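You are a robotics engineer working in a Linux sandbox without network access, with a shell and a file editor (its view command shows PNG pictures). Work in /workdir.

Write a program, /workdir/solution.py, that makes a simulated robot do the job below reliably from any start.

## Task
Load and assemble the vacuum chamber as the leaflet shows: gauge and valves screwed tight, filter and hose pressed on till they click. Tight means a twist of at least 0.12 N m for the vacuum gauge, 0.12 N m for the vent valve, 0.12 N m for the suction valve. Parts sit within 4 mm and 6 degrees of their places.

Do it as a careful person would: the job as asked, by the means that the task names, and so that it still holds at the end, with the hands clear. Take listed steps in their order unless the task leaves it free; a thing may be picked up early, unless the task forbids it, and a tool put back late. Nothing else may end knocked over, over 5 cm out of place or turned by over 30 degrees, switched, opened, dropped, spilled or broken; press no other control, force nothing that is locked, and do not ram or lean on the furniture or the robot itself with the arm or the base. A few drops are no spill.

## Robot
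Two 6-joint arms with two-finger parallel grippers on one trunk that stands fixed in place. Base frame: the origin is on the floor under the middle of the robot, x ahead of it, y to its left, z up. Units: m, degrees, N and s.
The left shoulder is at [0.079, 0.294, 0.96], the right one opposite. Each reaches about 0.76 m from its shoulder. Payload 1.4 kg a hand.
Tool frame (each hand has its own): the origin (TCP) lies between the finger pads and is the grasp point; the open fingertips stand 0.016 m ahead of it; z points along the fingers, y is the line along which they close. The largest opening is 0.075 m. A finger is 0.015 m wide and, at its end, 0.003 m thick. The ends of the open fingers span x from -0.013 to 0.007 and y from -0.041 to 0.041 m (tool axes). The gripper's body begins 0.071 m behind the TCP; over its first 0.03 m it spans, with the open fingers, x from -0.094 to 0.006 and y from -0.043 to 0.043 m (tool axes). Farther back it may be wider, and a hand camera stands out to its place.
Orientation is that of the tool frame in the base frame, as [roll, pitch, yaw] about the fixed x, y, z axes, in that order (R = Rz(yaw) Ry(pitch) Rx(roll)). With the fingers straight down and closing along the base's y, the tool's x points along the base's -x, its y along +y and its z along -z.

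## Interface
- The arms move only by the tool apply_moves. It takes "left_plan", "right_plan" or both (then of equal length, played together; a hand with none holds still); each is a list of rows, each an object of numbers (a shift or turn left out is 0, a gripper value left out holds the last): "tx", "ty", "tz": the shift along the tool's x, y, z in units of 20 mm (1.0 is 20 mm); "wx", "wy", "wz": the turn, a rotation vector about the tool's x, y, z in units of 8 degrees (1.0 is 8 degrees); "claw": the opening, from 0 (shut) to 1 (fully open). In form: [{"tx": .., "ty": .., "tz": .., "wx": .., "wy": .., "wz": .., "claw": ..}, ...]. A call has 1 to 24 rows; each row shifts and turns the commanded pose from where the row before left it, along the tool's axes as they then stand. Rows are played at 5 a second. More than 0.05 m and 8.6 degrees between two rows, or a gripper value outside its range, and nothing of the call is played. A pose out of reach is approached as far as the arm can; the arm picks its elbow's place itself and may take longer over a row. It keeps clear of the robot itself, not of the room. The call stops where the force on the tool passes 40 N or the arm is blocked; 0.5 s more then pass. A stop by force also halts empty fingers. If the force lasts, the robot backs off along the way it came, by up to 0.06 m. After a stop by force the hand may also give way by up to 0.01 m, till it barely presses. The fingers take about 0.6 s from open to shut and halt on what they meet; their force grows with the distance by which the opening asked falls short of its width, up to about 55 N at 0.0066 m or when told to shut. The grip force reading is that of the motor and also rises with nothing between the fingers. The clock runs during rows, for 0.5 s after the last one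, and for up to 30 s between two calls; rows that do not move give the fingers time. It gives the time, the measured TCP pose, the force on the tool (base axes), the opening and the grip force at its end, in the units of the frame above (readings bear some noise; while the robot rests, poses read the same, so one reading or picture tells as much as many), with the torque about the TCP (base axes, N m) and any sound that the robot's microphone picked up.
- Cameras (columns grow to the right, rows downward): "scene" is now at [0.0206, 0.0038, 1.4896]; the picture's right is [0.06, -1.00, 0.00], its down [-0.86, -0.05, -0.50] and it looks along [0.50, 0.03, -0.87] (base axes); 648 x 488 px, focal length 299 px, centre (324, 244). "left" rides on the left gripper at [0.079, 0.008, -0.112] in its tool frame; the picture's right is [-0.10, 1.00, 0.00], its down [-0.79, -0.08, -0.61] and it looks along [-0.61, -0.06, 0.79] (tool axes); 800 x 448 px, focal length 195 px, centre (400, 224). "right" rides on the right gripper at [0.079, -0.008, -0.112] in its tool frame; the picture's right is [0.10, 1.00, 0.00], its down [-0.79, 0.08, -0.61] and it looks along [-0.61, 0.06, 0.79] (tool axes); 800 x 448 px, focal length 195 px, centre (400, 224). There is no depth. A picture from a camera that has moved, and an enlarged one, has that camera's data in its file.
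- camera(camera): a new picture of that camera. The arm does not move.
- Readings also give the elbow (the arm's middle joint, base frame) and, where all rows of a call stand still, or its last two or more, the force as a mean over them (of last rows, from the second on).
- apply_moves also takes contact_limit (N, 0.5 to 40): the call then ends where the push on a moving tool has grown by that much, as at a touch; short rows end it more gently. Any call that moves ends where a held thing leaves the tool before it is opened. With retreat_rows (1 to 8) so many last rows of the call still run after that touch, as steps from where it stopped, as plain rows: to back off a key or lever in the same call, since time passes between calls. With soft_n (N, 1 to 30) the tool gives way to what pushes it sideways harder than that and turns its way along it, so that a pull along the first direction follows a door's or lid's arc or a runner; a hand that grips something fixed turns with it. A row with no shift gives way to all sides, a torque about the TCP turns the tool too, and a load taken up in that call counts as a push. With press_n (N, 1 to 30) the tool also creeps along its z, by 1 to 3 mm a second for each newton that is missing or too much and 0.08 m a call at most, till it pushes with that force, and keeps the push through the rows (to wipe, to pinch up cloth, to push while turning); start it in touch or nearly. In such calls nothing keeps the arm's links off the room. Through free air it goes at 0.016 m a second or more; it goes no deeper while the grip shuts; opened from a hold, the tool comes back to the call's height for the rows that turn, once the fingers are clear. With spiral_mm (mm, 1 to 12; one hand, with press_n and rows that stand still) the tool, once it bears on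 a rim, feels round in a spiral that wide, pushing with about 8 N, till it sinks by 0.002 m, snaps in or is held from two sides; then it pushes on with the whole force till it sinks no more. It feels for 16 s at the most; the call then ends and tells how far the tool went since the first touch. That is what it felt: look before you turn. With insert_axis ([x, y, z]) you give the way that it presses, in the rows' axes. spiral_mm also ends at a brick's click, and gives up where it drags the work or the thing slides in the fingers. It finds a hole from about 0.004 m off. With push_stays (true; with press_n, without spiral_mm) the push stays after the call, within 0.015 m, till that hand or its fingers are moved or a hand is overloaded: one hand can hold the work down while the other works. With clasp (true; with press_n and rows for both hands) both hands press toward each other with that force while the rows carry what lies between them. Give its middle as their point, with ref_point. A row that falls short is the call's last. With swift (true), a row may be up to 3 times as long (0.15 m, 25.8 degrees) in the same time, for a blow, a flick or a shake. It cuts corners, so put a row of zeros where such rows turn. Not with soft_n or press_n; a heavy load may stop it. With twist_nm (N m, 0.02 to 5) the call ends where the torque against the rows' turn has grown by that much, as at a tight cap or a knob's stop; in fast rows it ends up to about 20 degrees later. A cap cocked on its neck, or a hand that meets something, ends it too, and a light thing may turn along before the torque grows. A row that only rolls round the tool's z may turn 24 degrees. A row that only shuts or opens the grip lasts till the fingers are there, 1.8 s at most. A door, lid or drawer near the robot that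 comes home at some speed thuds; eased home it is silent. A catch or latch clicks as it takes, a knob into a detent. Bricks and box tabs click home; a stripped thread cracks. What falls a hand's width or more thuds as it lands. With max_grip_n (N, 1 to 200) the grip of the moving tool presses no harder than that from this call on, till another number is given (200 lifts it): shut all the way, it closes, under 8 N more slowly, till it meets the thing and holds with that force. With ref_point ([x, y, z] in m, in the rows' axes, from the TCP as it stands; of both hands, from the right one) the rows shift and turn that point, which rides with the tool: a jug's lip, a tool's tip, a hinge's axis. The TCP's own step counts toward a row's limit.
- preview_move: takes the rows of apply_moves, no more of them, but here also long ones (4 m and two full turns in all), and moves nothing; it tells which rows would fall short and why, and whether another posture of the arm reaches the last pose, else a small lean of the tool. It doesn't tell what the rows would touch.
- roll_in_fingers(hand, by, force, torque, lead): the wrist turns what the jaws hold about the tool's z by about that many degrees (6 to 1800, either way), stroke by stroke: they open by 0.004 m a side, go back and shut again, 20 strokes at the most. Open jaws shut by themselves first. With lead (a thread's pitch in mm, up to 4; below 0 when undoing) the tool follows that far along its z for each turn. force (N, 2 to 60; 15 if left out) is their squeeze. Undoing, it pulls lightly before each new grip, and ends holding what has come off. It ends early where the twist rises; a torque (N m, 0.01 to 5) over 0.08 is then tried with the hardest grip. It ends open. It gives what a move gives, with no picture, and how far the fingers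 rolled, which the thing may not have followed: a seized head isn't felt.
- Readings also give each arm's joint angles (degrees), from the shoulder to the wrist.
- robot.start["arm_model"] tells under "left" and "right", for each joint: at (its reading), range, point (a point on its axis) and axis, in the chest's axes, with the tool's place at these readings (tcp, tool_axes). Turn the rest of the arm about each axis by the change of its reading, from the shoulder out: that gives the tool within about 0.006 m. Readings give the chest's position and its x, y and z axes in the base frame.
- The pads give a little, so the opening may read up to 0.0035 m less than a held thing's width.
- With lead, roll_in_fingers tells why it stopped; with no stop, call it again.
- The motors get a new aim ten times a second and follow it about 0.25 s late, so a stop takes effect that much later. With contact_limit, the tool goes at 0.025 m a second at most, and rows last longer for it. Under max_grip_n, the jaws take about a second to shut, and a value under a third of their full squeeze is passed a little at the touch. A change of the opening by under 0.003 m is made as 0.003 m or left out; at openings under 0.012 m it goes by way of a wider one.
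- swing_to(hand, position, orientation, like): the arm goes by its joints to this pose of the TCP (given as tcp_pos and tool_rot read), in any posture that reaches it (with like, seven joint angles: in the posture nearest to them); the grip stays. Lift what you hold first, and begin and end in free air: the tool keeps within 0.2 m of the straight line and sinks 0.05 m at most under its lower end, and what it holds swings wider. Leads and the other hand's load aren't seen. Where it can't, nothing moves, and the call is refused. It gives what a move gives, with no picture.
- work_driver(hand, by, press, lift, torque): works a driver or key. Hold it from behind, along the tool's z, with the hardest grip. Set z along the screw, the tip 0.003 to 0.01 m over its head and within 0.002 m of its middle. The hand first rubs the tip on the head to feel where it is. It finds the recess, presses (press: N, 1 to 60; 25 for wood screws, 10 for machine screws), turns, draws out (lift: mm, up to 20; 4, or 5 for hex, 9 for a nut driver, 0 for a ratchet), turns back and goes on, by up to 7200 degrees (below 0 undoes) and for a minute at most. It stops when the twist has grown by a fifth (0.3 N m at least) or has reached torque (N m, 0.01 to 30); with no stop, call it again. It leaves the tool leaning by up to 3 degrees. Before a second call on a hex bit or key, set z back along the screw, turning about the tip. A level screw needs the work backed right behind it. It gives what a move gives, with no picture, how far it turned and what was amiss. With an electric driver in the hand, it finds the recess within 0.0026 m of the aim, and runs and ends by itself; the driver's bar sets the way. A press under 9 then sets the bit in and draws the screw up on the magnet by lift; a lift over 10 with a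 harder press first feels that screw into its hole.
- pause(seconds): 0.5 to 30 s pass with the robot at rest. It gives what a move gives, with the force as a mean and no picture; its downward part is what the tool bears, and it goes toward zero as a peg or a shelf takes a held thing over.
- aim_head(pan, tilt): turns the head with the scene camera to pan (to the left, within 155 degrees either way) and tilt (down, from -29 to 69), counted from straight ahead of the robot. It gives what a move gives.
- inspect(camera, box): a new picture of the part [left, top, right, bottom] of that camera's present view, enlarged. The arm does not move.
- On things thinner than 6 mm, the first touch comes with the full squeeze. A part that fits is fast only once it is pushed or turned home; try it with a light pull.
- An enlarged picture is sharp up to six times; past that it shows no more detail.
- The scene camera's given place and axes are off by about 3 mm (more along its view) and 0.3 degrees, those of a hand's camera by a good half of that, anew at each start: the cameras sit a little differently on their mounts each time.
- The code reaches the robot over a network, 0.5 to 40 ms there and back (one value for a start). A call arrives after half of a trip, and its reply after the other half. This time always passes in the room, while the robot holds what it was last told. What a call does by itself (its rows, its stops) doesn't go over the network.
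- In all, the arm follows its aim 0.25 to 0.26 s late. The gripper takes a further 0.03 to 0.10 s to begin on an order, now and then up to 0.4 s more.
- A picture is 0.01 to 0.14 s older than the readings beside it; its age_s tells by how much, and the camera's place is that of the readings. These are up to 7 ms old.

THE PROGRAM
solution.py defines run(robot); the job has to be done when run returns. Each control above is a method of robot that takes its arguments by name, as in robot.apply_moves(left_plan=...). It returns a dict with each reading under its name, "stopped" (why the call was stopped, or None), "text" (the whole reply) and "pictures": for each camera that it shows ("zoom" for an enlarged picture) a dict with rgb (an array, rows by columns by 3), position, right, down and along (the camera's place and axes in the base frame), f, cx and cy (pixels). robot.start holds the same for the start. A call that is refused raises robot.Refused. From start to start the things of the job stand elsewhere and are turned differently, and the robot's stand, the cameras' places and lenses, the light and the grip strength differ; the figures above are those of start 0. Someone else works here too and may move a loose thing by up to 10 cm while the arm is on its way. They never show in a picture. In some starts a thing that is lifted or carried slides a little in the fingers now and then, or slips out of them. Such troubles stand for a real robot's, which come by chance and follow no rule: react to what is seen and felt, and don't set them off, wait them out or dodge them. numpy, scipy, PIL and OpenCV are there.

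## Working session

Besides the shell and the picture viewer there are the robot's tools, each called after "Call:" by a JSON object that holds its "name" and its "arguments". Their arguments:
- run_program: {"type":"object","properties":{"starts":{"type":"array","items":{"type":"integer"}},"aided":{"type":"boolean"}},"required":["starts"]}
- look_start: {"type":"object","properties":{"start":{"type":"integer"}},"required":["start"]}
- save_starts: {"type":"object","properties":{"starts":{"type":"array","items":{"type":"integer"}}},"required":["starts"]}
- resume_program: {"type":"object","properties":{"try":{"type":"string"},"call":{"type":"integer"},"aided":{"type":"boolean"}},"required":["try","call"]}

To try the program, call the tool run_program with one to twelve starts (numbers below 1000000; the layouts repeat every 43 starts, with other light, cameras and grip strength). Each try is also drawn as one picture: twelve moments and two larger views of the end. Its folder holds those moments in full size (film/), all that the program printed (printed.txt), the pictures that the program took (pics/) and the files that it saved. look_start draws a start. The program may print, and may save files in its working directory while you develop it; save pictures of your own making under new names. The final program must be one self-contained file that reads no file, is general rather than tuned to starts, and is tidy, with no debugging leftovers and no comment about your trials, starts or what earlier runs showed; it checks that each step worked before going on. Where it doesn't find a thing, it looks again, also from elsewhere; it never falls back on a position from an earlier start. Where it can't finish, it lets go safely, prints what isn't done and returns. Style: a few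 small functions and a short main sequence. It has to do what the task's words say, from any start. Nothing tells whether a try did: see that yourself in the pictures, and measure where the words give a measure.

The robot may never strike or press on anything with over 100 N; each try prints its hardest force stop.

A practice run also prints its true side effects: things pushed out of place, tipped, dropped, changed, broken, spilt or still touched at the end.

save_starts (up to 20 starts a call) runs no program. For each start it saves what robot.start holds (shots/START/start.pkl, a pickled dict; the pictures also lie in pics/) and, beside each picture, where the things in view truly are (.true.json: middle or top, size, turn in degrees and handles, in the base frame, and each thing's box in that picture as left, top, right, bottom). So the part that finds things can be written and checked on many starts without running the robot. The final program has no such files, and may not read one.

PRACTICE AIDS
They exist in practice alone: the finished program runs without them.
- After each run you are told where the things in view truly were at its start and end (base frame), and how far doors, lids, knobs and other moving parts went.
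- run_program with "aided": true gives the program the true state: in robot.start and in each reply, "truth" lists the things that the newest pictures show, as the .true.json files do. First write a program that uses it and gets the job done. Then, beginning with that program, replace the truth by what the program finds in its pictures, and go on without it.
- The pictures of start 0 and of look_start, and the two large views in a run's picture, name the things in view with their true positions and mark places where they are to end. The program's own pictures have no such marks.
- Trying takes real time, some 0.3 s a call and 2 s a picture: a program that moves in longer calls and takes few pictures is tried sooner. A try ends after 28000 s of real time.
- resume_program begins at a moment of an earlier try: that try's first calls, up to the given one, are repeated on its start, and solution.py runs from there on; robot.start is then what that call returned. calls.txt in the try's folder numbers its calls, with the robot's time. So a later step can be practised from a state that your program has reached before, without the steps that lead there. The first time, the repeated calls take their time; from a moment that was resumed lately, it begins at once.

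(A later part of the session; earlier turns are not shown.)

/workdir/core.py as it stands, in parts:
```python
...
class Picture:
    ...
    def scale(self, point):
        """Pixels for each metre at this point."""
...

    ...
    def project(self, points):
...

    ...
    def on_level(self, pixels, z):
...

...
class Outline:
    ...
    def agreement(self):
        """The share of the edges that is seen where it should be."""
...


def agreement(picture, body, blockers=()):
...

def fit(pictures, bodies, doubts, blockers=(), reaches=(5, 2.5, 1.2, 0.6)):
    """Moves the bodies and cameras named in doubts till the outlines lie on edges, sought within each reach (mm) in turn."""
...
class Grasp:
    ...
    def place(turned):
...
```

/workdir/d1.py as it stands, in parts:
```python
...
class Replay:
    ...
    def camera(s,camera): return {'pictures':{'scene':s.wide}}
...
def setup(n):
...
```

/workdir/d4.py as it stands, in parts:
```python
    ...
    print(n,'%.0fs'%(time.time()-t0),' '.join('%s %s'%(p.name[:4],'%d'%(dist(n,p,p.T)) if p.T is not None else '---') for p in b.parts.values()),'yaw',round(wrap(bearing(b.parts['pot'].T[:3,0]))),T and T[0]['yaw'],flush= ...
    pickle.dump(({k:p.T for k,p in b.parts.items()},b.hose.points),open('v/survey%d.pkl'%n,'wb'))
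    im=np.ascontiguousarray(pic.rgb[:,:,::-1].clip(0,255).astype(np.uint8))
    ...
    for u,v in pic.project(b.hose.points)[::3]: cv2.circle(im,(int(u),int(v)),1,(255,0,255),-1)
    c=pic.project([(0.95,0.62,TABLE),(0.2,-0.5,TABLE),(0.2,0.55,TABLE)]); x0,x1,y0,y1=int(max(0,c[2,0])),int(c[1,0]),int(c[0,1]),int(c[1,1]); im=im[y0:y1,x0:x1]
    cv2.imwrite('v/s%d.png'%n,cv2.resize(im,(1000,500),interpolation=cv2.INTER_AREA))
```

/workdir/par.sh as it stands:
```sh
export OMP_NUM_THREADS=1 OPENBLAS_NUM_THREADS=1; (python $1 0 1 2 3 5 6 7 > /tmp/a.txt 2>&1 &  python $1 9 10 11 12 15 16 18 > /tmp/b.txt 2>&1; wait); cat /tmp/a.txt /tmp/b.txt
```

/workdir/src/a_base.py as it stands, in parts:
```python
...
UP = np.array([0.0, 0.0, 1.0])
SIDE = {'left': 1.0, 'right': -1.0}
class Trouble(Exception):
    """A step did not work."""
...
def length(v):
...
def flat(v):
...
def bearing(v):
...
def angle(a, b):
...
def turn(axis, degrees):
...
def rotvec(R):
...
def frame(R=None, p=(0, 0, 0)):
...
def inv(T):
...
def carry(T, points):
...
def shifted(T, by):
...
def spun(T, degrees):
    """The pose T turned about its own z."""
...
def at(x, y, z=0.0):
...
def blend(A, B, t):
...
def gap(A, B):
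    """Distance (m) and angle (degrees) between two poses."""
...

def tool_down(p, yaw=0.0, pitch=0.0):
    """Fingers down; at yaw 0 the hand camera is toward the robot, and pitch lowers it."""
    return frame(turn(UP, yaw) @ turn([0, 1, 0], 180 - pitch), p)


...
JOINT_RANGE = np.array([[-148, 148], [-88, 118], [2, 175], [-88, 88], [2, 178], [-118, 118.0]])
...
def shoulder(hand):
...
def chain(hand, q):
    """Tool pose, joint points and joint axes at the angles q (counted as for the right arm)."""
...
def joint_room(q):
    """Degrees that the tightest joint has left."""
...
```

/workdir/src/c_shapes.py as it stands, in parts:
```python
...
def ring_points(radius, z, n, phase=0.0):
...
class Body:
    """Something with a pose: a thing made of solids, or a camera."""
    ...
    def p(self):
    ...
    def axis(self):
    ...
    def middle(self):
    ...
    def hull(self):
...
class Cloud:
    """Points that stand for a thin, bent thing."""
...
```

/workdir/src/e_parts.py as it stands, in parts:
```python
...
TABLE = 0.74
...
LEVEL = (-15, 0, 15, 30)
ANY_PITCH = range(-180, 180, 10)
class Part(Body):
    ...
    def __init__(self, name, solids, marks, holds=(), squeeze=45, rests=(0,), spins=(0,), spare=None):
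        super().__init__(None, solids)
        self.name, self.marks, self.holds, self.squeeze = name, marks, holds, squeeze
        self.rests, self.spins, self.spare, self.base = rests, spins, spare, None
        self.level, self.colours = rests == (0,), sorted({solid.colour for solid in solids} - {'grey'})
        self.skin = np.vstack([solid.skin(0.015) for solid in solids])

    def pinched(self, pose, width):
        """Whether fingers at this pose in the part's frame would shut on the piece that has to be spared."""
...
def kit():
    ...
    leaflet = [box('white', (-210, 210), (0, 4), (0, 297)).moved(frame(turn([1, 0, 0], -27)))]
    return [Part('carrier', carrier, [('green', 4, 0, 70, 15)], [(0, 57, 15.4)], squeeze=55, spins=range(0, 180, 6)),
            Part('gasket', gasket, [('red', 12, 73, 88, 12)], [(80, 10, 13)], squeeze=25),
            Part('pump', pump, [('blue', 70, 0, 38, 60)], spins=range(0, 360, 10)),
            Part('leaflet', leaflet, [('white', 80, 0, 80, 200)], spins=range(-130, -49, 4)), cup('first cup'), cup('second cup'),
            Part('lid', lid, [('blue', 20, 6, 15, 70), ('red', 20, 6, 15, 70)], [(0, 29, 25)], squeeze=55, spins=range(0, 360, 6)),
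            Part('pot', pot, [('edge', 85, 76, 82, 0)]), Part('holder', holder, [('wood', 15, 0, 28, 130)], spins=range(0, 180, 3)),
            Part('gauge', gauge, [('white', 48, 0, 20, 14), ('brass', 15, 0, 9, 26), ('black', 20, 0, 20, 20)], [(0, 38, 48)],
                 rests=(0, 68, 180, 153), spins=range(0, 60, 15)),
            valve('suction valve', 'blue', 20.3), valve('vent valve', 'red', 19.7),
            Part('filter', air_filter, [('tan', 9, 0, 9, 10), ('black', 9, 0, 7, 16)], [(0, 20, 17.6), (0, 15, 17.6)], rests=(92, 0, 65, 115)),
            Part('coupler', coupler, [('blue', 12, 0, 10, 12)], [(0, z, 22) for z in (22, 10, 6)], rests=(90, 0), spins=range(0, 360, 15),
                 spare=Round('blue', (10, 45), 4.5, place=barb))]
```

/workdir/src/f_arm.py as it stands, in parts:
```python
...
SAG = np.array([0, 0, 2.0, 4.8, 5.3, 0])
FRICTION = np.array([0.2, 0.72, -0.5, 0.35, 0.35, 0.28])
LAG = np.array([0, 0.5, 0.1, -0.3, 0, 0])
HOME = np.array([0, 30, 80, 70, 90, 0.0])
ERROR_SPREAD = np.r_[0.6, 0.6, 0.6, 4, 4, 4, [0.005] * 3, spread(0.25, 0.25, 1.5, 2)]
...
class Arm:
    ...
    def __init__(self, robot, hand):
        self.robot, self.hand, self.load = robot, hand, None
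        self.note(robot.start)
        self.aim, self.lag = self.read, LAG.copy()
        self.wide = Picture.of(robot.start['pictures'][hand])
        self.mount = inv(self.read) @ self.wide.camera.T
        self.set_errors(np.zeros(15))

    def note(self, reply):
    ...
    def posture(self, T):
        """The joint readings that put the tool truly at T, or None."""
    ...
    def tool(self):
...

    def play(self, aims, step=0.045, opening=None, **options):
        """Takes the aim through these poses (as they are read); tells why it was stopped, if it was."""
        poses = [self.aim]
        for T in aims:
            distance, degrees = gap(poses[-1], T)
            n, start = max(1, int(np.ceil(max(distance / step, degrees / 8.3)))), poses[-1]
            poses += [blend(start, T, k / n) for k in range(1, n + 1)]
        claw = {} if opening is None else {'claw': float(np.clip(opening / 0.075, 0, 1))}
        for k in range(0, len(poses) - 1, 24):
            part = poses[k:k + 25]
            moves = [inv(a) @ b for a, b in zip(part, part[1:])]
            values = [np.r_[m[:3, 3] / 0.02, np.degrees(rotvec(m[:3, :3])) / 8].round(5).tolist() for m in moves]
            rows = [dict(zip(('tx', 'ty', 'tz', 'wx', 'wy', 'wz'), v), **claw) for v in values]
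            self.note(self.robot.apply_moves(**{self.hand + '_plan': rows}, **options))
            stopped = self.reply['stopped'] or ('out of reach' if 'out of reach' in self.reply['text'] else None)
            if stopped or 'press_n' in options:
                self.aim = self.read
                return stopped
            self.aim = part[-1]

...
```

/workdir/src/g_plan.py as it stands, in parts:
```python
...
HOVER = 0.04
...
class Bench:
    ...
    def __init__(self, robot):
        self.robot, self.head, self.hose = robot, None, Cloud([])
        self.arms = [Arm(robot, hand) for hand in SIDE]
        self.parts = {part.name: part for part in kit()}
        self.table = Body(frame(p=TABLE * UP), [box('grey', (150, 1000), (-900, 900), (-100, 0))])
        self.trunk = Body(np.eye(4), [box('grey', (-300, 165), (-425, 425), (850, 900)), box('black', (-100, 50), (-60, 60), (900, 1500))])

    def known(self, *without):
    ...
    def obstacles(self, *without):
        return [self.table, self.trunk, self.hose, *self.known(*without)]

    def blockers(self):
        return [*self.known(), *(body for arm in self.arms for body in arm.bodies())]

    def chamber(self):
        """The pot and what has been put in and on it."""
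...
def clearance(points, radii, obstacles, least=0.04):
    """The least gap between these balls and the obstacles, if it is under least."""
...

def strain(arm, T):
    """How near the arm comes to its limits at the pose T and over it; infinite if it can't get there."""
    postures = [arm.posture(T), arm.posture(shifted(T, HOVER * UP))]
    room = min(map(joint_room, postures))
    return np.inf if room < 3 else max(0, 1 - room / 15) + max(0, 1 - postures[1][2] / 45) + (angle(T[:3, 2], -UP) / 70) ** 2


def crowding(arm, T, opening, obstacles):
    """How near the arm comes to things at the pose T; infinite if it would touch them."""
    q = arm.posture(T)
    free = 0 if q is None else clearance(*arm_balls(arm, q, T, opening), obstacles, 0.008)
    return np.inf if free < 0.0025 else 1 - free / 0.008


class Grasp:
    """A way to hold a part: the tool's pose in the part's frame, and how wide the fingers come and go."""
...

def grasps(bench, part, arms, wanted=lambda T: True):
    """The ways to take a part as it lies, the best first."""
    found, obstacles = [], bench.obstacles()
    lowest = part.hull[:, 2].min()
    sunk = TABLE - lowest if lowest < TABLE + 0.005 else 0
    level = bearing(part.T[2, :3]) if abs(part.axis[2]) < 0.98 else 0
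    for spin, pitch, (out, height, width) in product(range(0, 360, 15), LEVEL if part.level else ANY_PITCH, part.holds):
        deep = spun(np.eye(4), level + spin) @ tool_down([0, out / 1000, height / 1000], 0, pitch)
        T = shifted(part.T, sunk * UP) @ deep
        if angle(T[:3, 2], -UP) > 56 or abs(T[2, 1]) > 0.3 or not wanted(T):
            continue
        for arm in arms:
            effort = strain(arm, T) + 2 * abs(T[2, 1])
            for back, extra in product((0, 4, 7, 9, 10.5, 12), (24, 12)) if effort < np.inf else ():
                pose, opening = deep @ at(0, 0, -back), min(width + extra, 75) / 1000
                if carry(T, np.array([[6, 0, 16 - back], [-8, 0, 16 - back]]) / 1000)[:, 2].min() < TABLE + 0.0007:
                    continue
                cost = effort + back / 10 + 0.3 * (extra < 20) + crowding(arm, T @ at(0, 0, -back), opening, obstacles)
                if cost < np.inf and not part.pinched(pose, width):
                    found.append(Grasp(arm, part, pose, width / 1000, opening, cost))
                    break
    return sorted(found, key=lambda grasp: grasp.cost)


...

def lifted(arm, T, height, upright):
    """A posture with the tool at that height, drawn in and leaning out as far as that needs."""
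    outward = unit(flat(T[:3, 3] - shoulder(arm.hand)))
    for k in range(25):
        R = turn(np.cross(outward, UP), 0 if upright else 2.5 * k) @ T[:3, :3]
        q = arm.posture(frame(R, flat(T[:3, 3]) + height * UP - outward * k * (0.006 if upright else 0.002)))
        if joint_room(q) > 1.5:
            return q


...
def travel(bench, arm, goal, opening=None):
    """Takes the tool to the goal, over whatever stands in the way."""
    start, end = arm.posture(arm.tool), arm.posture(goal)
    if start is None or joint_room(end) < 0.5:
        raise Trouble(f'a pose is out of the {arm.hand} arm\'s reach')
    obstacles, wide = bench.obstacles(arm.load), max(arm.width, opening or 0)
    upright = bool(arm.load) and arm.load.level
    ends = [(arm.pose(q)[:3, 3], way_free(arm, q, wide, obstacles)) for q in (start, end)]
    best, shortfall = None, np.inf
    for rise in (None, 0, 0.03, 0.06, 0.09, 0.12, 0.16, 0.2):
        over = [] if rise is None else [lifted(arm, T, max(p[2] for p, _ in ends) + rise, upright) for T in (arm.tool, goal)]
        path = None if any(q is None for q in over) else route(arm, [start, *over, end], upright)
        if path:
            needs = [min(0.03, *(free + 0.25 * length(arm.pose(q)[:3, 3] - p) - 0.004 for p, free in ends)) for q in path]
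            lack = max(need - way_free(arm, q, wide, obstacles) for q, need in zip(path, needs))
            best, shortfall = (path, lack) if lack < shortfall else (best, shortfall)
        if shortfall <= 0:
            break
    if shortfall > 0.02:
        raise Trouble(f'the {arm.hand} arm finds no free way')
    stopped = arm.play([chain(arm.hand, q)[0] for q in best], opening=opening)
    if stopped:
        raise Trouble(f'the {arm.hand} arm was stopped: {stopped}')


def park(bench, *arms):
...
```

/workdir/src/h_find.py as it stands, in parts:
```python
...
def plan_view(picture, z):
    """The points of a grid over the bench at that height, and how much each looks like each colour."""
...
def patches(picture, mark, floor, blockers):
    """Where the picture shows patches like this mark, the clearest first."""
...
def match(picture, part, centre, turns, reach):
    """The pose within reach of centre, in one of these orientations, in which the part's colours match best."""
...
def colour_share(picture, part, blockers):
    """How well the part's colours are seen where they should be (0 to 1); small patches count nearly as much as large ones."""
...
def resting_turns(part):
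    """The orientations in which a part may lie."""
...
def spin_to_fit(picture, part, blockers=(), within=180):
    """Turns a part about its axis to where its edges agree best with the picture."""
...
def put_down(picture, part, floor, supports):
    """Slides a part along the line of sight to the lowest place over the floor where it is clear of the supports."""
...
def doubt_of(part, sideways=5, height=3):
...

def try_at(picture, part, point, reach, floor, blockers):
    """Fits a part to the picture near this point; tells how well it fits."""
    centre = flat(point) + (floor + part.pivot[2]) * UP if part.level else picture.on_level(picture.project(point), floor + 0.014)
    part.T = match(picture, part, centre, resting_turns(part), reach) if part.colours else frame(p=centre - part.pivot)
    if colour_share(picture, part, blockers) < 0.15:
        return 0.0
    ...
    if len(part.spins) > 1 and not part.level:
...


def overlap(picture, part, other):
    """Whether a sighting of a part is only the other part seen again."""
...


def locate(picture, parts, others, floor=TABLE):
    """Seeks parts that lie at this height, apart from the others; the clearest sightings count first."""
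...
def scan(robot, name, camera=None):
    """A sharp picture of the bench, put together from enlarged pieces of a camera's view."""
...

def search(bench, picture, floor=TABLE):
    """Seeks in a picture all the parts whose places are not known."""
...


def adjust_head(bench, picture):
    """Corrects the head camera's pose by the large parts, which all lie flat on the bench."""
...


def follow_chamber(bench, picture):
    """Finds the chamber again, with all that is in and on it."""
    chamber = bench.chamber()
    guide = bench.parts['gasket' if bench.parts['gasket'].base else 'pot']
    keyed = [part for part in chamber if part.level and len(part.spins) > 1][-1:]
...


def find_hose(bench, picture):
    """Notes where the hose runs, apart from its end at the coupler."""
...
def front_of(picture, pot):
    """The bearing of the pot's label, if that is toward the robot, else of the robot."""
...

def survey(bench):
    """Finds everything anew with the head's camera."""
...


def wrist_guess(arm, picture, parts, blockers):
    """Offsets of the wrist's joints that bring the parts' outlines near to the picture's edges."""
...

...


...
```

View /workdir/v/t.png

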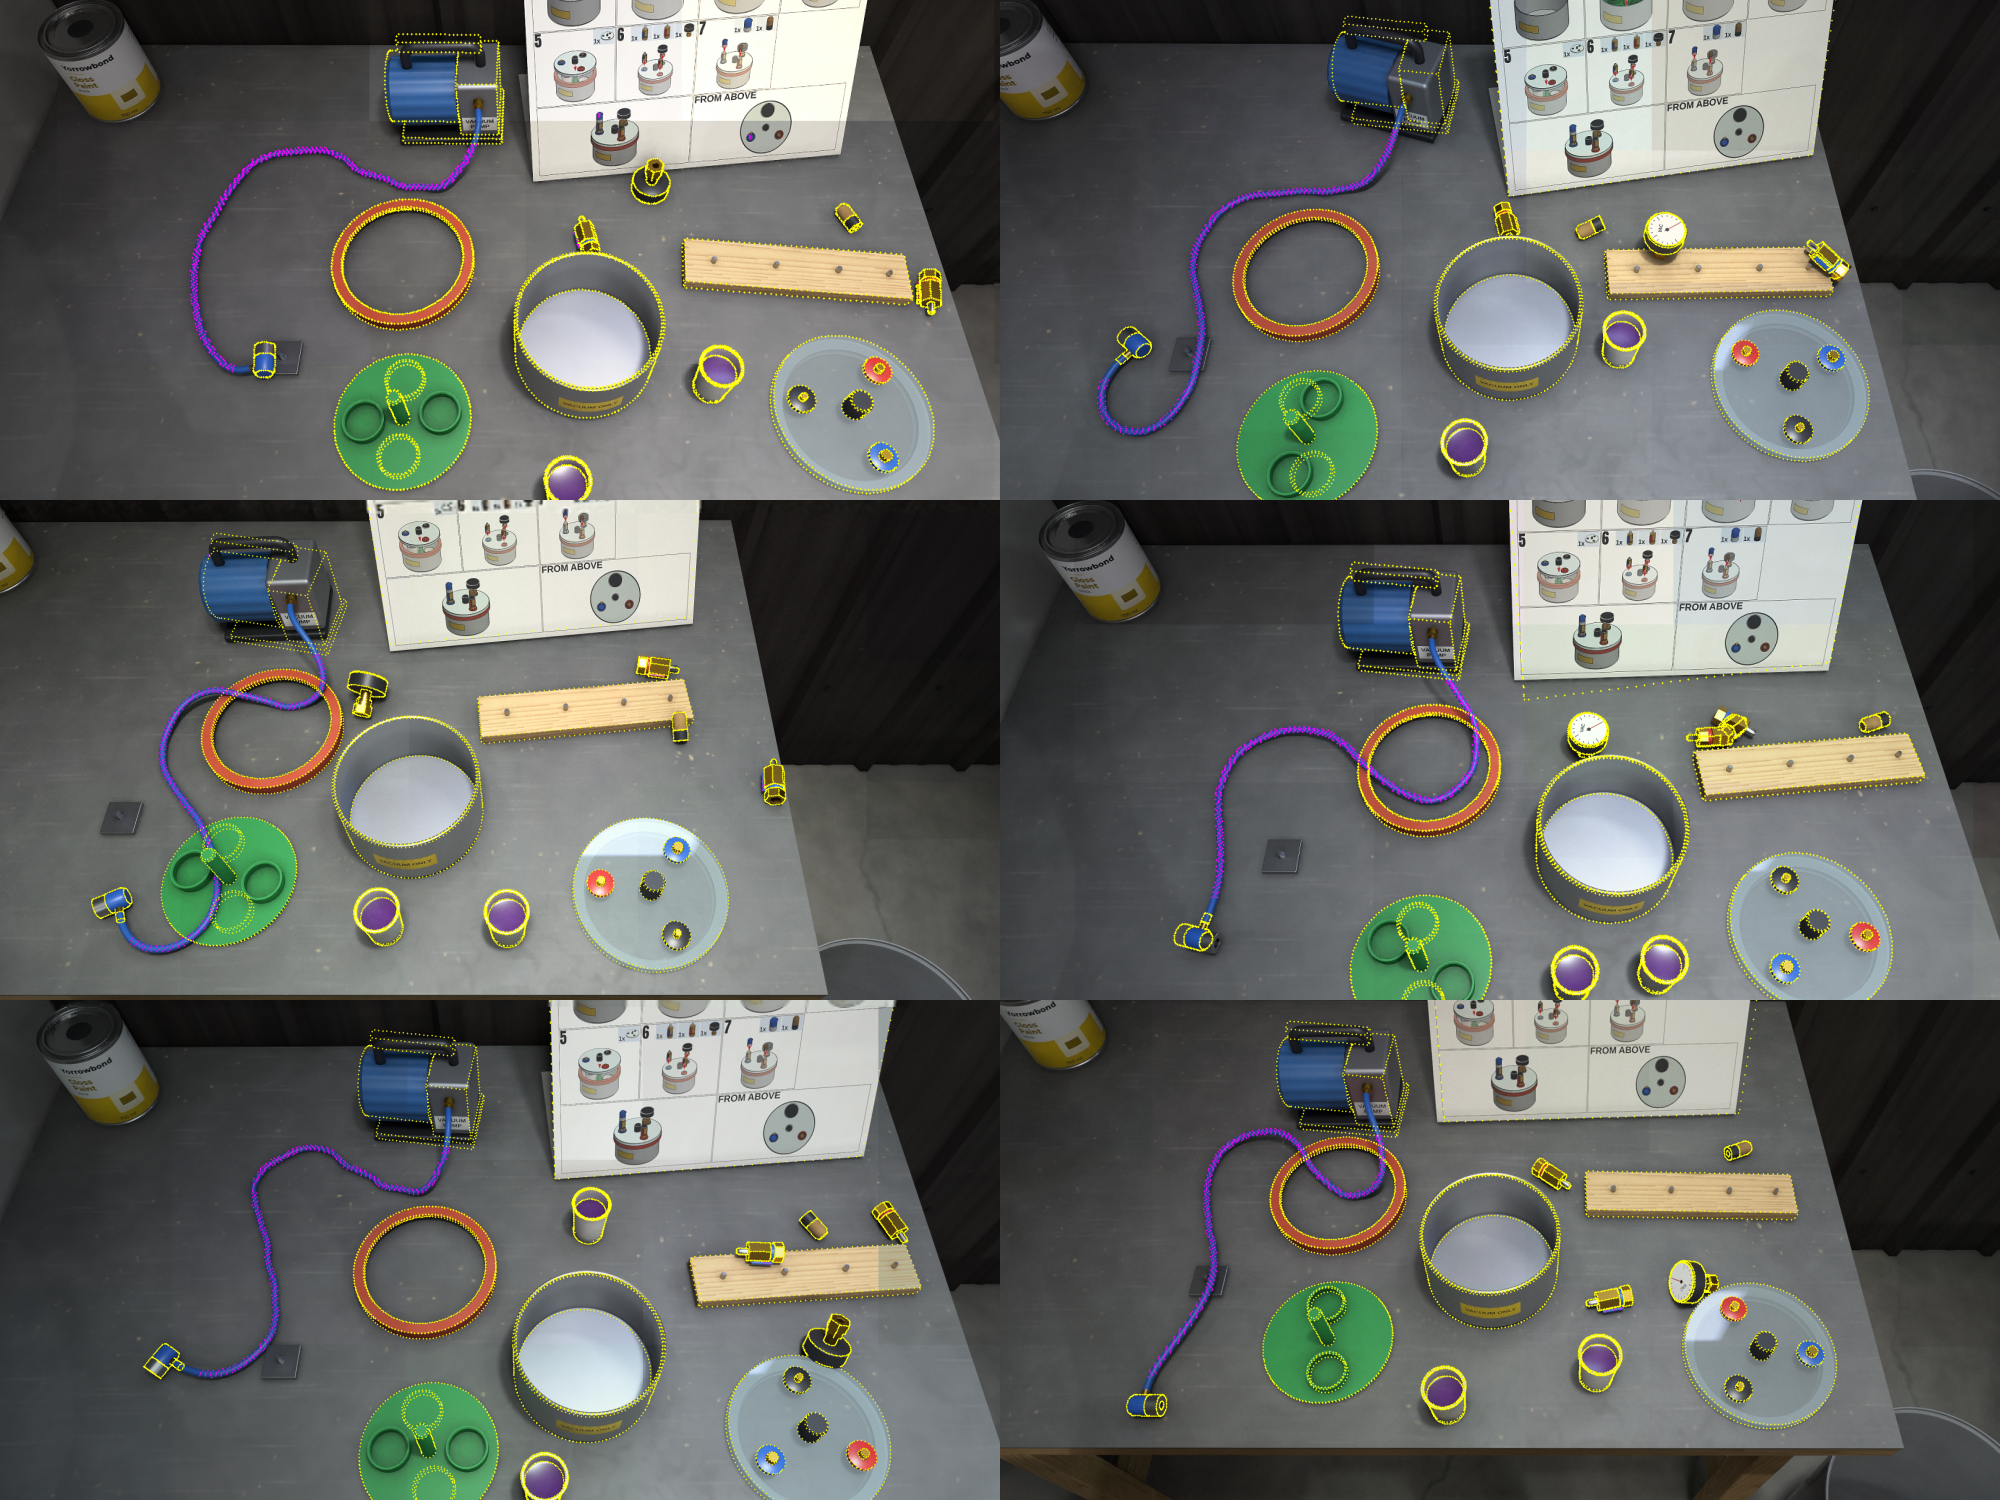

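```bash
cd /workdir && python - <<'E'
s=open('src/h_find.py').read()
a=s.index('def try_at('); b=s.index('def overlap(')
s=s[:a]+'''def settle(picture, part, blockers, reach, within=180):
    """Fits a part that is no more than reach (mm) off to the picture; tells how well it fits (0 to 1)."""
    fit([picture], [part], {part: doubt_of(part, max(reach, 5))}, blockers, (reach, reach / 2))
    if part.holds and len(part.spins) > 1 and within:
        spin_to_fit(picture, part, blockers, within)
    fit([picture], [part], {part: doubt_of(part, 3, 2)}, blockers, (2, 1, 0.5) if picture.scale(part.middle) > 3000 else (2, 1))
    return (agreement(picture, part, blockers) * colour_share(picture, part, blockers)) ** 0.5


def try_at(picture, part, point, reach, floor, blockers):
    """Seeks a part, however it is turned, near this point; tells how well it fits."""
    centre = flat(point) + (floor + part.pivot[2]) * UP if part.level else picture.on_level(picture.project(point), floor + 0.014)
    part.T = match(picture, part, centre, resting_turns(part), reach) if part.colours else frame(p=centre - part.pivot)
    return settle(picture, part, blockers, max(3, 60 * part.radius)) if colour_share(picture, part, blockers) > 0.15 else 0.0


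'''+s[b:]
a=s.index('def adjust_head('); b=s.index('def follow_chamber(')
s=s[:a]+s[b:]
s=s.replace('''    chamber = bench.chamber()
    guide =''','''    chamber = bench.chamber()
    guide =''')
a=s.index('def survey('); b=s.index('def wrist_guess(')
s=s[:a]+'''def find_room(bench, picture):
    """Notes bare spots on the bench, among the things."""
    points, like = plan_view(picture, TABLE)
    bare = ndimage.maximum_filter(ndimage.uniform_filter(like['edge'], 4), 31) < 0.45
    bench.outline += [part.middle[:2] for part in bench.known()]
    spots = points[::18, ::18][bare[::18, ::18]]
    around = spots[:, None, :2] + ring_points(0.02, 0, 4)[:, :2]
    bench.spots = spots[(Delaunay(bench.outline).find_simplex(around) >= 0).all(1)] if len(bench.outline) > 3 else []


def survey(bench):
    """Finds everything anew with the head's camera."""
    park(bench)
    picture, pot = scan(bench.robot, 'scene'), bench.parts['pot']
    started = len(bench.chamber()) > 1
    if started:
        follow_chamber(bench, picture)
    for part in bench.known(*bench.chamber() if started else ()):
        part.T = None
    search(bench, picture)
    if pot.T is not None and not started:
        pot.T = frame(turn(UP, front_of(picture, pot) + 90), pot.p)
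    find_hose(bench, picture)
    find_room(bench, picture)
    return picture


def look_for(bench, part, floors):
    """Seeks a lost part at these heights: with the head's camera, then from nearer with those of the hands."""
    for arm, x, y in [(None, 0, 0), *((arm, x, y) for x, y in ((0.5, 0.14), (0.42, 0.42), (0.33, 0.1)) for arm in bench.arms)]:
        if part.T is not None:
            return park(bench)
        park(bench, *(other for other in bench.arms if other is not arm))
        if arm:
            travel(bench, arm, tool_down([x, y * SIDE[arm.hand], TABLE + 0.22], 0, 10))
        picture = scan(bench.robot, arm.hand, Body(arm.tool @ arm.eye)) if arm else scan(bench.robot, 'scene')
        for floor in floors:
            search(bench, picture, floor, part)
    if part.T is None:
        raise Trouble(f'the {part.name} is nowhere to be seen')


'''+s[b:]
a=s.index('def search('); b=s.index('def follow_chamber(')
s=s[:a]+'''def search(bench, picture, floor=TABLE, only=None):
    """Seeks in a picture the parts whose places are not known."""
    missing = [part for part in bench.parts.values() if part.T is None and part.base is None and only in (None, part)]
    supports = [bench.parts['holder'], *(part for part in bench.chamber() if floor > TABLE)]
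    for group in [[part] for part in missing if part.level] + [[part for part in missing if not part.level]]:
        locate(picture, group, [part for part in bench.known() if part not in supports], floor)
    for part in missing:
        if part.T is not None:
            put_down(picture, part, floor, [support for support in supports if support.T is not None])


'''+s[b:]
open('src/h_find.py','w').write(s)

s=open('src/f_arm.py').read()
a=s.index("    def play("); 
s=s[:a]+'''    def play(self, aims, opening=None, **options):
        """Takes the aim through these poses (as they are read); tells why it was stopped, if it was."""
        poses = between([self.aim, *aims], 0.045, 8.3)
        claw = {} if opening is None else {'claw': float(np.clip(opening / 0.075, 0, 1))}
        for k in range(0, len(poses) - 1, 24):
            part = poses[k:k + 25]
            moves = [inv(a) @ b for a, b in zip(part, part[1:])]
            values = [np.r_[m[:3, 3] / 0.02, np.degrees(rotvec(m[:3, :3])) / 8].round(5).tolist() for m in moves]
            rows = [dict(zip(('tx', 'ty', 'tz', 'wx', 'wy', 'wz'), v), **claw) for v in values]
            self.note(self.robot.apply_moves(**{self.hand + '_plan': rows}, **options))
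            stopped = self.reply['stopped'] or ('out of reach' if 'out of reach' in self.reply['text'] else None)
            if stopped:
                self.aim = self.read
                return stopped
            self.aim = part[-1]

    def aim_for(self, q, drive=0.0, press=0.0):
        """The aim that brings the joints to q against their friction, driven this way, and bears down with press (N)."""
        T, points, axes = chain(self.hand, q)
        give = np.degrees((np.cross(T[:3, 3] - points, -press * UP) * axes).sum(1) / STIFFNESS)
        return chain(self.hand, np.clip(q + self.lag + drive * FRICTION + give, *JOINT_RANGE.T))[0]

    def aims_along(self, poses, press=0.0):
        postures = [self.posture(T) for T in poses]
        if min(map(joint_room, postures[1:])) < -1 or postures[0] is None:
            raise Trouble(f'a pose is out of the {self.hand} arm\\'s reach')
        steps = np.diff(postures, axis=0)
        return [self.aim_for(q, np.tanh(20 * step / (np.abs(step).max() + 1e-6)), press) for q, step in zip(postures[1:], steps)]

    def line(self, goal, step=0.015, press=0.0, **options):
        """Goes straight to the true pose goal."""
        return self.play(self.aims_along(between([self.tool, goal], step, 7), press), **options)

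    def rise(self, height):
        """Goes straight up, as far as the arm can."""
        tops = (shifted(self.tool, share * height * UP) for share in (1, 0.8, 0.6, 0.4, 0.2))
        return self.line(next((T for T in tops if joint_room(self.posture(T)) > 0), self.tool), 0.01)

    def creep(self, goal, tolerance=0.001, point=(0, 0, 0)):
        """Comes down onto the goal again and again, learning the joints' lag, till this point of the tool is in its place."""
        top = next((T for T in (shifted(goal, rise * UP) for rise in (0.015, 0.009, 0.005)) if joint_room(self.posture(T)) > 0), goal)
        for k in range(6):
            down = self.aims_along(between([top, goal], 0.003, 7))
            wiggle = [self.aim_for(self.posture(top), size * (-1) ** n * WIGGLE) for n, size in enumerate(np.linspace(3, 0.6, 8))]
            if self.play([self.aim_for(self.posture(top)), *wiggle, *down]):
                raise Trouble(f'the {self.hand} hand was stopped')
            miss = carry(self.tool, point) - carry(goal, point)
            if length(miss * [1, 1, 0.4]) < tolerance * (1 + 0.15 * k):
                return
            self.lag += (self.posture(goal) - self.posture(self.tool)) * (0.6 if k else 1)

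    def grip(self, opening, squeeze=200):
        self.play([self.aim] * 2, opening, max_grip_n=squeeze)
'''
s=s.replace('''FRICTION = np.array([0.2, 0.72, -0.5, 0.35, 0.35, 0.28])
LAG = np.array([0, 0.5, 0.1, -0.3, 0, 0])
''','''FRICTION = np.array([0.2, 0.72, 0.5, 0.35, 0.35, 0.28])
WIGGLE = np.array([1, 1, -1, 1, 1, 1])
STIFFNESS = np.array([55, 50, 50, 11, 7, 7])
''').replace("self.read, LAG.copy()","self.read, np.zeros(6)")
open('src/f_arm.py','w').write(s)
s=open('src/a_base.py').read()
s=s.replace('''def tool_down(''','''def between(poses, metres, degrees):
    """These poses, with so many put in that no step is longer than given."""
    filled = poses[:1]
    for a, b in zip(poses, poses[1:]):
        n = max(1, int(np.ceil((np.array(gap(a, b)) / (metres, degrees)).max())))
        filled += [blend(a, b, k / n) for k in range(1, n + 1)]
    return filled


def tool_down(''')
open('src/a_base.py','w').write(s)

s=open('src/g_plan.py').read()
s=s.replace("self.robot, self.head, self.hose = robot, None, Cloud([])","self.robot, self.hose, self.spots, self.outline = robot, Cloud([]), [], []")
s=s.replace('''    def blockers(self):
        return [*self.known(), *(body''','''    def blockers(self, *without):
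        return [*self.known(*without), *(body''')
a=s.index("def strain("); b=s.index("def crowding(")
s=s[:a]+'''def strain(arm, T):
    """How near the arm comes to its limits at the pose T and over it; infinite if it can't get there."""
    if T[2, 2] > 0.1 or abs(T[2, 1]) > 0.3 or joint_room(q := arm.posture(T)) < 3:
        return np.inf
    over = arm.posture(shifted(T, HOVER * UP))
    room = min(joint_room(q), joint_room(over))
    return np.inf if room < 3 else max(0, 1 - room / 15) + max(0, 1 - over[2] / 45) + (angle(T[:3, 2], -UP) / 70) ** 2 + 2 * abs(T[2, 1])


'''+s[b:]
a=s.index("def grasps("); b=s.index("def lifted(")
s=s[:a]+'''def grasps(bench, part):
    """The ways to take a part as it lies, the best first; those that a hand is close to already are preferred."""
    found, obstacles = [], bench.obstacles()
    lowest = part.hull[:, 2].min()
    sunk = TABLE - lowest if lowest < TABLE + 0.005 else 0
    level = bearing(part.T[2, :3]) if abs(part.axis[2]) < 0.98 else 0
    for spin, pitch, (out, height, width) in product(range(0, 360, 15), LEVEL if part.level else ANY_PITCH, part.holds):
        deep = spun(np.eye(4), level + spin) @ tool_down([0, out / 1000, height / 1000], 0, pitch)
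        T = shifted(part.T, sunk * UP) @ deep
        for arm in bench.arms if angle(T[:3, 2], -UP) < 56 else ():
            effort = strain(arm, T) + 0.5 * (not hovers(arm, T))
            for back, extra in product((0, 4, 7, 9, 10.5, 12), (24, 12)) if effort < np.inf else ():
                pose, opening = deep @ at(0, 0, -back), min(width + extra, 75) / 1000
                if carry(T, np.array([[6, 0, 16 - back], [-8, 0, 16 - back]]) / 1000)[:, 2].min() < TABLE + 0.0007 or part.pinched(pose, width):
                    continue
                cost = effort + back / 10 + 0.3 * (extra < 20) + crowding(arm, T @ at(0, 0, -back), opening, obstacles)
                if cost < np.inf:
                    found.append(Grasp(arm, part, pose, width / 1000, opening, cost))
                    break
    return sorted(found, key=lambda grasp: grasp.cost)


def hovers(arm, T):
    """Whether the tool is over the pose T."""
    return gap(arm.tool, T)[1] < 16 and length(flat(arm.tool[:3, 3] - T[:3, 3])) < 0.035


def best_move(bench, options, goals, limit=np.inf):
    """The grasp and the goal (one of these poses of the part, each with a cost) that go best together, or None."""
    best = None
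    for grasp in options:
        obstacles = bench.obstacles(grasp.part)
        efforts = [(grasp.cost + extra + strain(grasp.arm, goal @ grasp.pose), goal) for goal, extra in goals if grasp.cost + extra < limit]
        for effort, goal in sorted(efforts, key=lambda pair: pair[0]):
            if effort < limit:
                cost = effort + crowding(grasp.arm, goal @ grasp.pose, grasp.width + 0.009, obstacles)
                best, limit = ((grasp, goal), cost) if cost < limit else (best, limit)
    return best


def stopovers(bench, part, goals):
    """Poses on the bench, each with a cost, from which a part is easier to bring to one of the goals."""
    arm = min(bench.arms, key=lambda arm: length(goals[0][0][:3, 3] - shoulder(arm.hand)))
    obstacles, spots, poses = bench.obstacles(part, bench.table), [], []
    for spot in [flat(part.origin[:3, 3]) + TABLE * UP] * part.level + list(bench.spots):
        out = bearing(spot - shoulder(arm.hand))
        if part.level:
            room = 0.03 + clearance(carry(frame(p=spot), part.skin), 0, obstacles[1:], 0.03)
        else:
            room = clearance(spot[None] + 0.01 * UP, part.radius, obstacles[1:], 0.06)
        spots += [(min(strain(arm, tool_down(spot + 0.03 * UP, out, 15)), 4) + 25 * (0.06 - room), out, spot)] * int(room > 0.031)
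    for cost, out, spot in sorted(spots, key=lambda entry: entry[0])[:16]:
        for spin in range(0, 360, 15):
            upright, lying = frame(turn(UP, spin), spot), turn(UP, out + 180) @ turn([0, 1, 0], part.rests[0] or 68) @ turn(UP, spin)
            poses.append((upright, cost + min(gap(upright, goal)[1] / 40 + extra for goal, extra in goals) if len(goals) < 3 else cost))
            if not part.level:
                poses.append((frame(lying, spot - flat(lying @ part.pivot) - (part.corners @ lying[2]).min() * UP + 0.002 * UP), cost + 3))
    return poses


def best_stroke(bench, part, axis):
    """The arm, and the poses of its tool in turn, that take a fitting farthest clockwise round this point in one go."""
    obstacles, (_, height, width), best = bench.obstacles(part), part.holds[0], (0, None, [])
    for arm, pitch in product(bench.arms, range(0, 56, 5)):
        front, run = bearing(axis - shoulder(arm.hand)), []
        for yaw in range(130, -131, -5):
            T = tool_down(axis + height / 1000 * UP, front + yaw, pitch)
            free = joint_room(q := arm.posture(T)) > 5 and q[2] > 28 and crowding(arm, T, (width + 20) / 1000, obstacles) < 0.3
            run = run + [T] if free else []
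            worth = min(5 * len(run), 185) - 1.5 * pitch + 90
            if len(run) > 6 and worth > best[0]:
                best = worth, arm, run
    if not best[1]:
        raise Trouble(f'no arm can turn the {part.name}')
    spare = max(0, len(best[2]) - 37) // 2
    return best[1], best[2][spare:spare + 37]


'''+s[b:]
s=s.replace('''        return [self.table, self.trunk, self.hose, *self.known(*without)]''','''        return [body for body in (self.trunk, self.table, self.hose, *self.known()) if body not in without]''')
s=s.replace("    stopped = arm.play([chain(arm.hand, q)[0] for q in best], opening=opening)\n","    arm.lag = np.zeros(6)\n    stopped = arm.play([chain(arm.hand, q)[0] for q in best], opening)\n")
open('src/g_plan.py','w').write(s)
s=open('src/e_parts.py').read()
s=s.replace("self.rests, self.spins, self.spare, self.base = rests, spins, spare, None","self.rests, self.spins, self.spare, self.base, self.origin = rests, spins, spare, None, None")
s=s.replace("rests=(0, 68, 180, 153)","rests=(68, 0, 180, 153)")
open('src/e_parts.py','w').write(s)
s=open('src/g_plan.py').read()
s=s.replace("part.rests[0] or 68","part.rests[0]")
open('src/g_plan.py','w').write(s)
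E
sed -i 's/^        for u,v in Outline.*/        for u,v in Outline(pic,p,b.known()).pixels(): cv2.circle(im,(int(u),int(v)),2,(0,255,255) if p.name!="leaflet" else (0,0,255),-1)/; s/b.hose.points),open/b.hose.points,b.spots),open/' d4.py
sed -i 's/^    c=pic.project/    for u,v in pic.project(b.spots): cv2.circle(im,(int(u),int(v)),5,(0,255,0),-1)\n    c=pic.project/' d4.py
python build.py; bash par.sh d4.py; python -c "
import cv2,numpy as np
I=[cv2.imread('v/s%d.png'%n) for n in (2,5,9,12)]; cv2.imwrite('v/t.png',cv2.resize(np.vstack([np.hstack(I[k:k+2]) for k in (0,2)]),None,fx=0.75,fy=0.75,interpolation=cv2.INTER_AREA))"
```

```text
0 24s carr 7 gask 7 pump -1 leaf -1 firs 7 seco 7 lid 8 pot 9 hold 8 gaug 7 suct 7 vent 11 filt 8 coup 7 yaw -92 -92.0
1 24s carr 7 gask 7 pump -1 leaf -1 firs 6 seco 6 lid 7 pot 4 hold 9 gaug 7 suct 7 vent 8 filt 7 coup 11 yaw -90 -91.0
2 24s carr 5 gask 6 pump -1 leaf --- firs 4 seco 5 lid 6 pot 5 hold 7 gaug 6 suct 7 vent 6 filt 6 coup 7 yaw -90 -89.0
3 23s carr 5 gask 6 pump -1 leaf 19 firs 5 seco 5 lid 5 pot 3 hold 5 gaug 14 suct 9 vent 4 filt 3 coup 10 yaw -92 -92.0
5 23s carr 3 gask 4 pump -1 leaf 18 firs 3 seco 4 lid 5 pot 5 hold 6 gaug 8 suct 6 vent 7 filt 7 coup 8 yaw -90 93.0
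6 23s carr 4 gask 4 pump 10 leaf 15 firs 5 seco 6 lid 6 pot 5 hold 7 gaug 5 suct 6 vent 9 filt 7 coup 10 yaw -95 -95.0
7 25s carr 6 gask 6 pump -1 leaf -1 firs 5 seco 5 lid 5 pot 6 hold -1 gaug 6 suct 5 vent 6 filt 5 coup 13 yaw -91 -90.0
9 23s carr 2 gask 2 pump -1 leaf -1 firs 2 seco 3 lid 3 pot 1 hold 3 gaug 3 suct 1 vent 3 filt 3 coup 7 yaw -90 86.0
10 23s carr 5 gask 6 pump 8 leaf 10 firs 5 seco 5 lid 6 pot 4 hold 7 gaug 6 suct 7 vent 7 filt 6 coup 10 yaw -98 -92.0
11 24s carr 8 gask 9 pump 20 leaf -1 firs 6 seco 4 lid 4 pot 7 hold 5 gaug 5 suct 5 vent 4 filt 3 coup 17 yaw -86 -87.0
12 23s carr 2 gask 2 pump -1 leaf -1 firs 1 seco 1 lid 1 pot 2 hold 1 gaug 2 suct 9 vent 3 filt 10 coup 9 yaw -94 -95.0
15 24s carr 4 gask 4 pump -1 leaf 11 firs 5 seco 5 lid 7 pot 5 hold 10 gaug 7 suct 5 vent 7 filt 7 coup 12 yaw -92 -91.0
16 24s carr 4 gask 5 pump 2 leaf 4 firs 4 seco 3 lid 3 pot 2 hold 3 gaug 3 suct 4 vent 5 filt 3 coup 15 yaw -93 -93.0
18 25s carr 3 gask 3 pump 3 leaf -1 firs 3 seco 2 lid 2 pot 4 hold 1 gaug 2 suct 4 vent 7 filt 2 coup 4 yaw -89 -89.0
```

View /workdir/v/t.png

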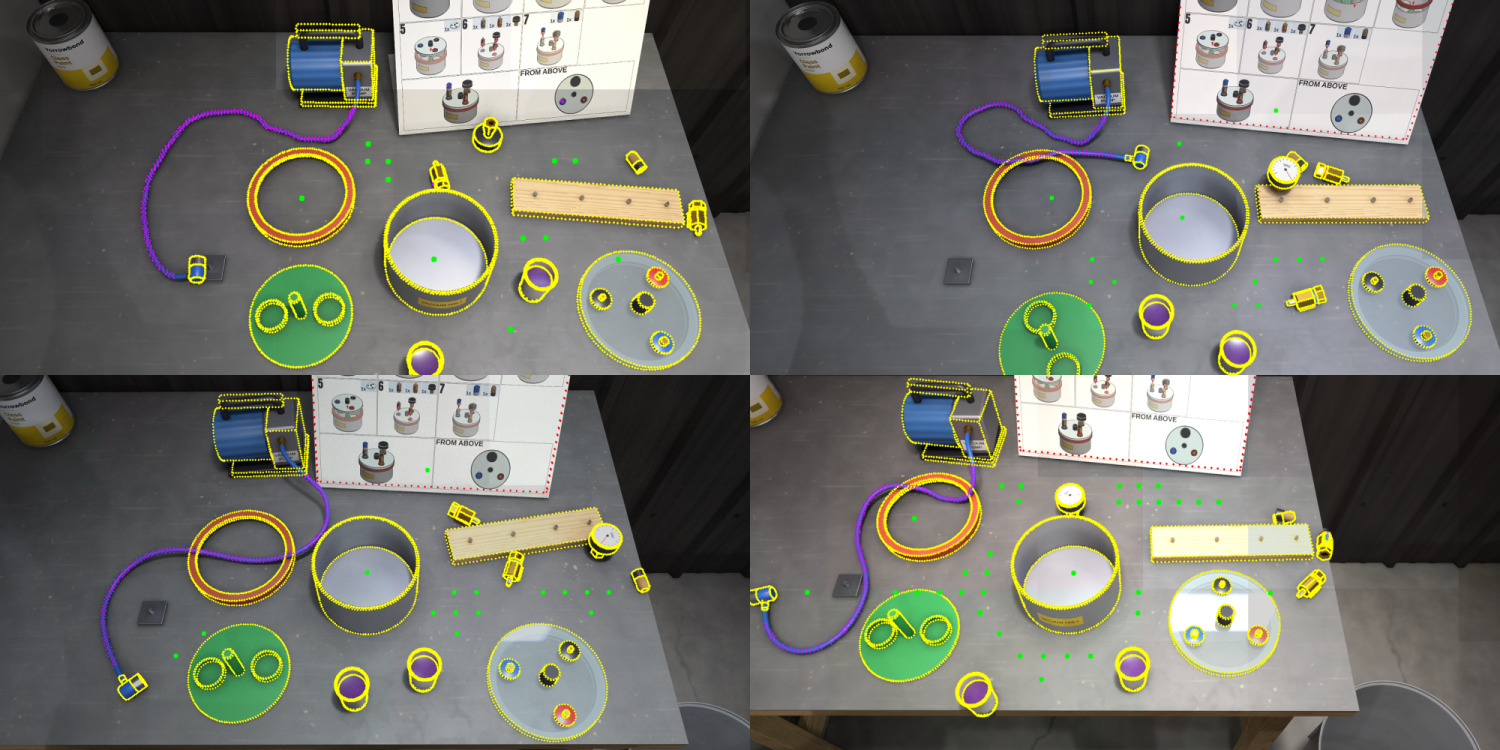

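```bash
cd /workdir && cat > d5.py <<'E'
from d1 import *; import core
b=setup(2); pic=scan(b.robot,'scene'); p=b.parts['leaflet']
for pt in patches(pic,p.marks[0],TABLE,[])[:5]:
    s=try_at(pic,p,pt,0.2,TABLE,[]); print(pt.round(2),s,colour_share(pic,p,[]),agreement(pic,p),p.middle.round(3),bearing(p.T[:3,0]))
E
python d5.py
```

```text
[ 0.64 -0.21  0.82] 0.21210205142114152 0.5337873246997001 0.08427940892445443 [ 0.627 -0.187  0.872] -108.74032200226205
[ 0.79 -0.39  0.82] 0.23217072003781775 0.5293220260037609 0.1018344988396454 [ 0.624 -0.185  0.873] -109.77484082601394
[ 0.78 -0.11  0.82] 0.20881227440192804 0.5107847903024347 0.08536386902806775 [ 0.615 -0.184  0.872] -104.03940331749514
[ 0.66 -0.34  0.82] 0.1641230720651954 0.3539788227478818 0.07609602906471759 [ 0.542 -0.131  0.872] -128.74481774357398
[ 0.73 -0.37  0.82] 0.22554654496645893 0.5414078661316618 0.09396103590030921 [ 0.633 -0.17   0.871] -109.03675556656437
```

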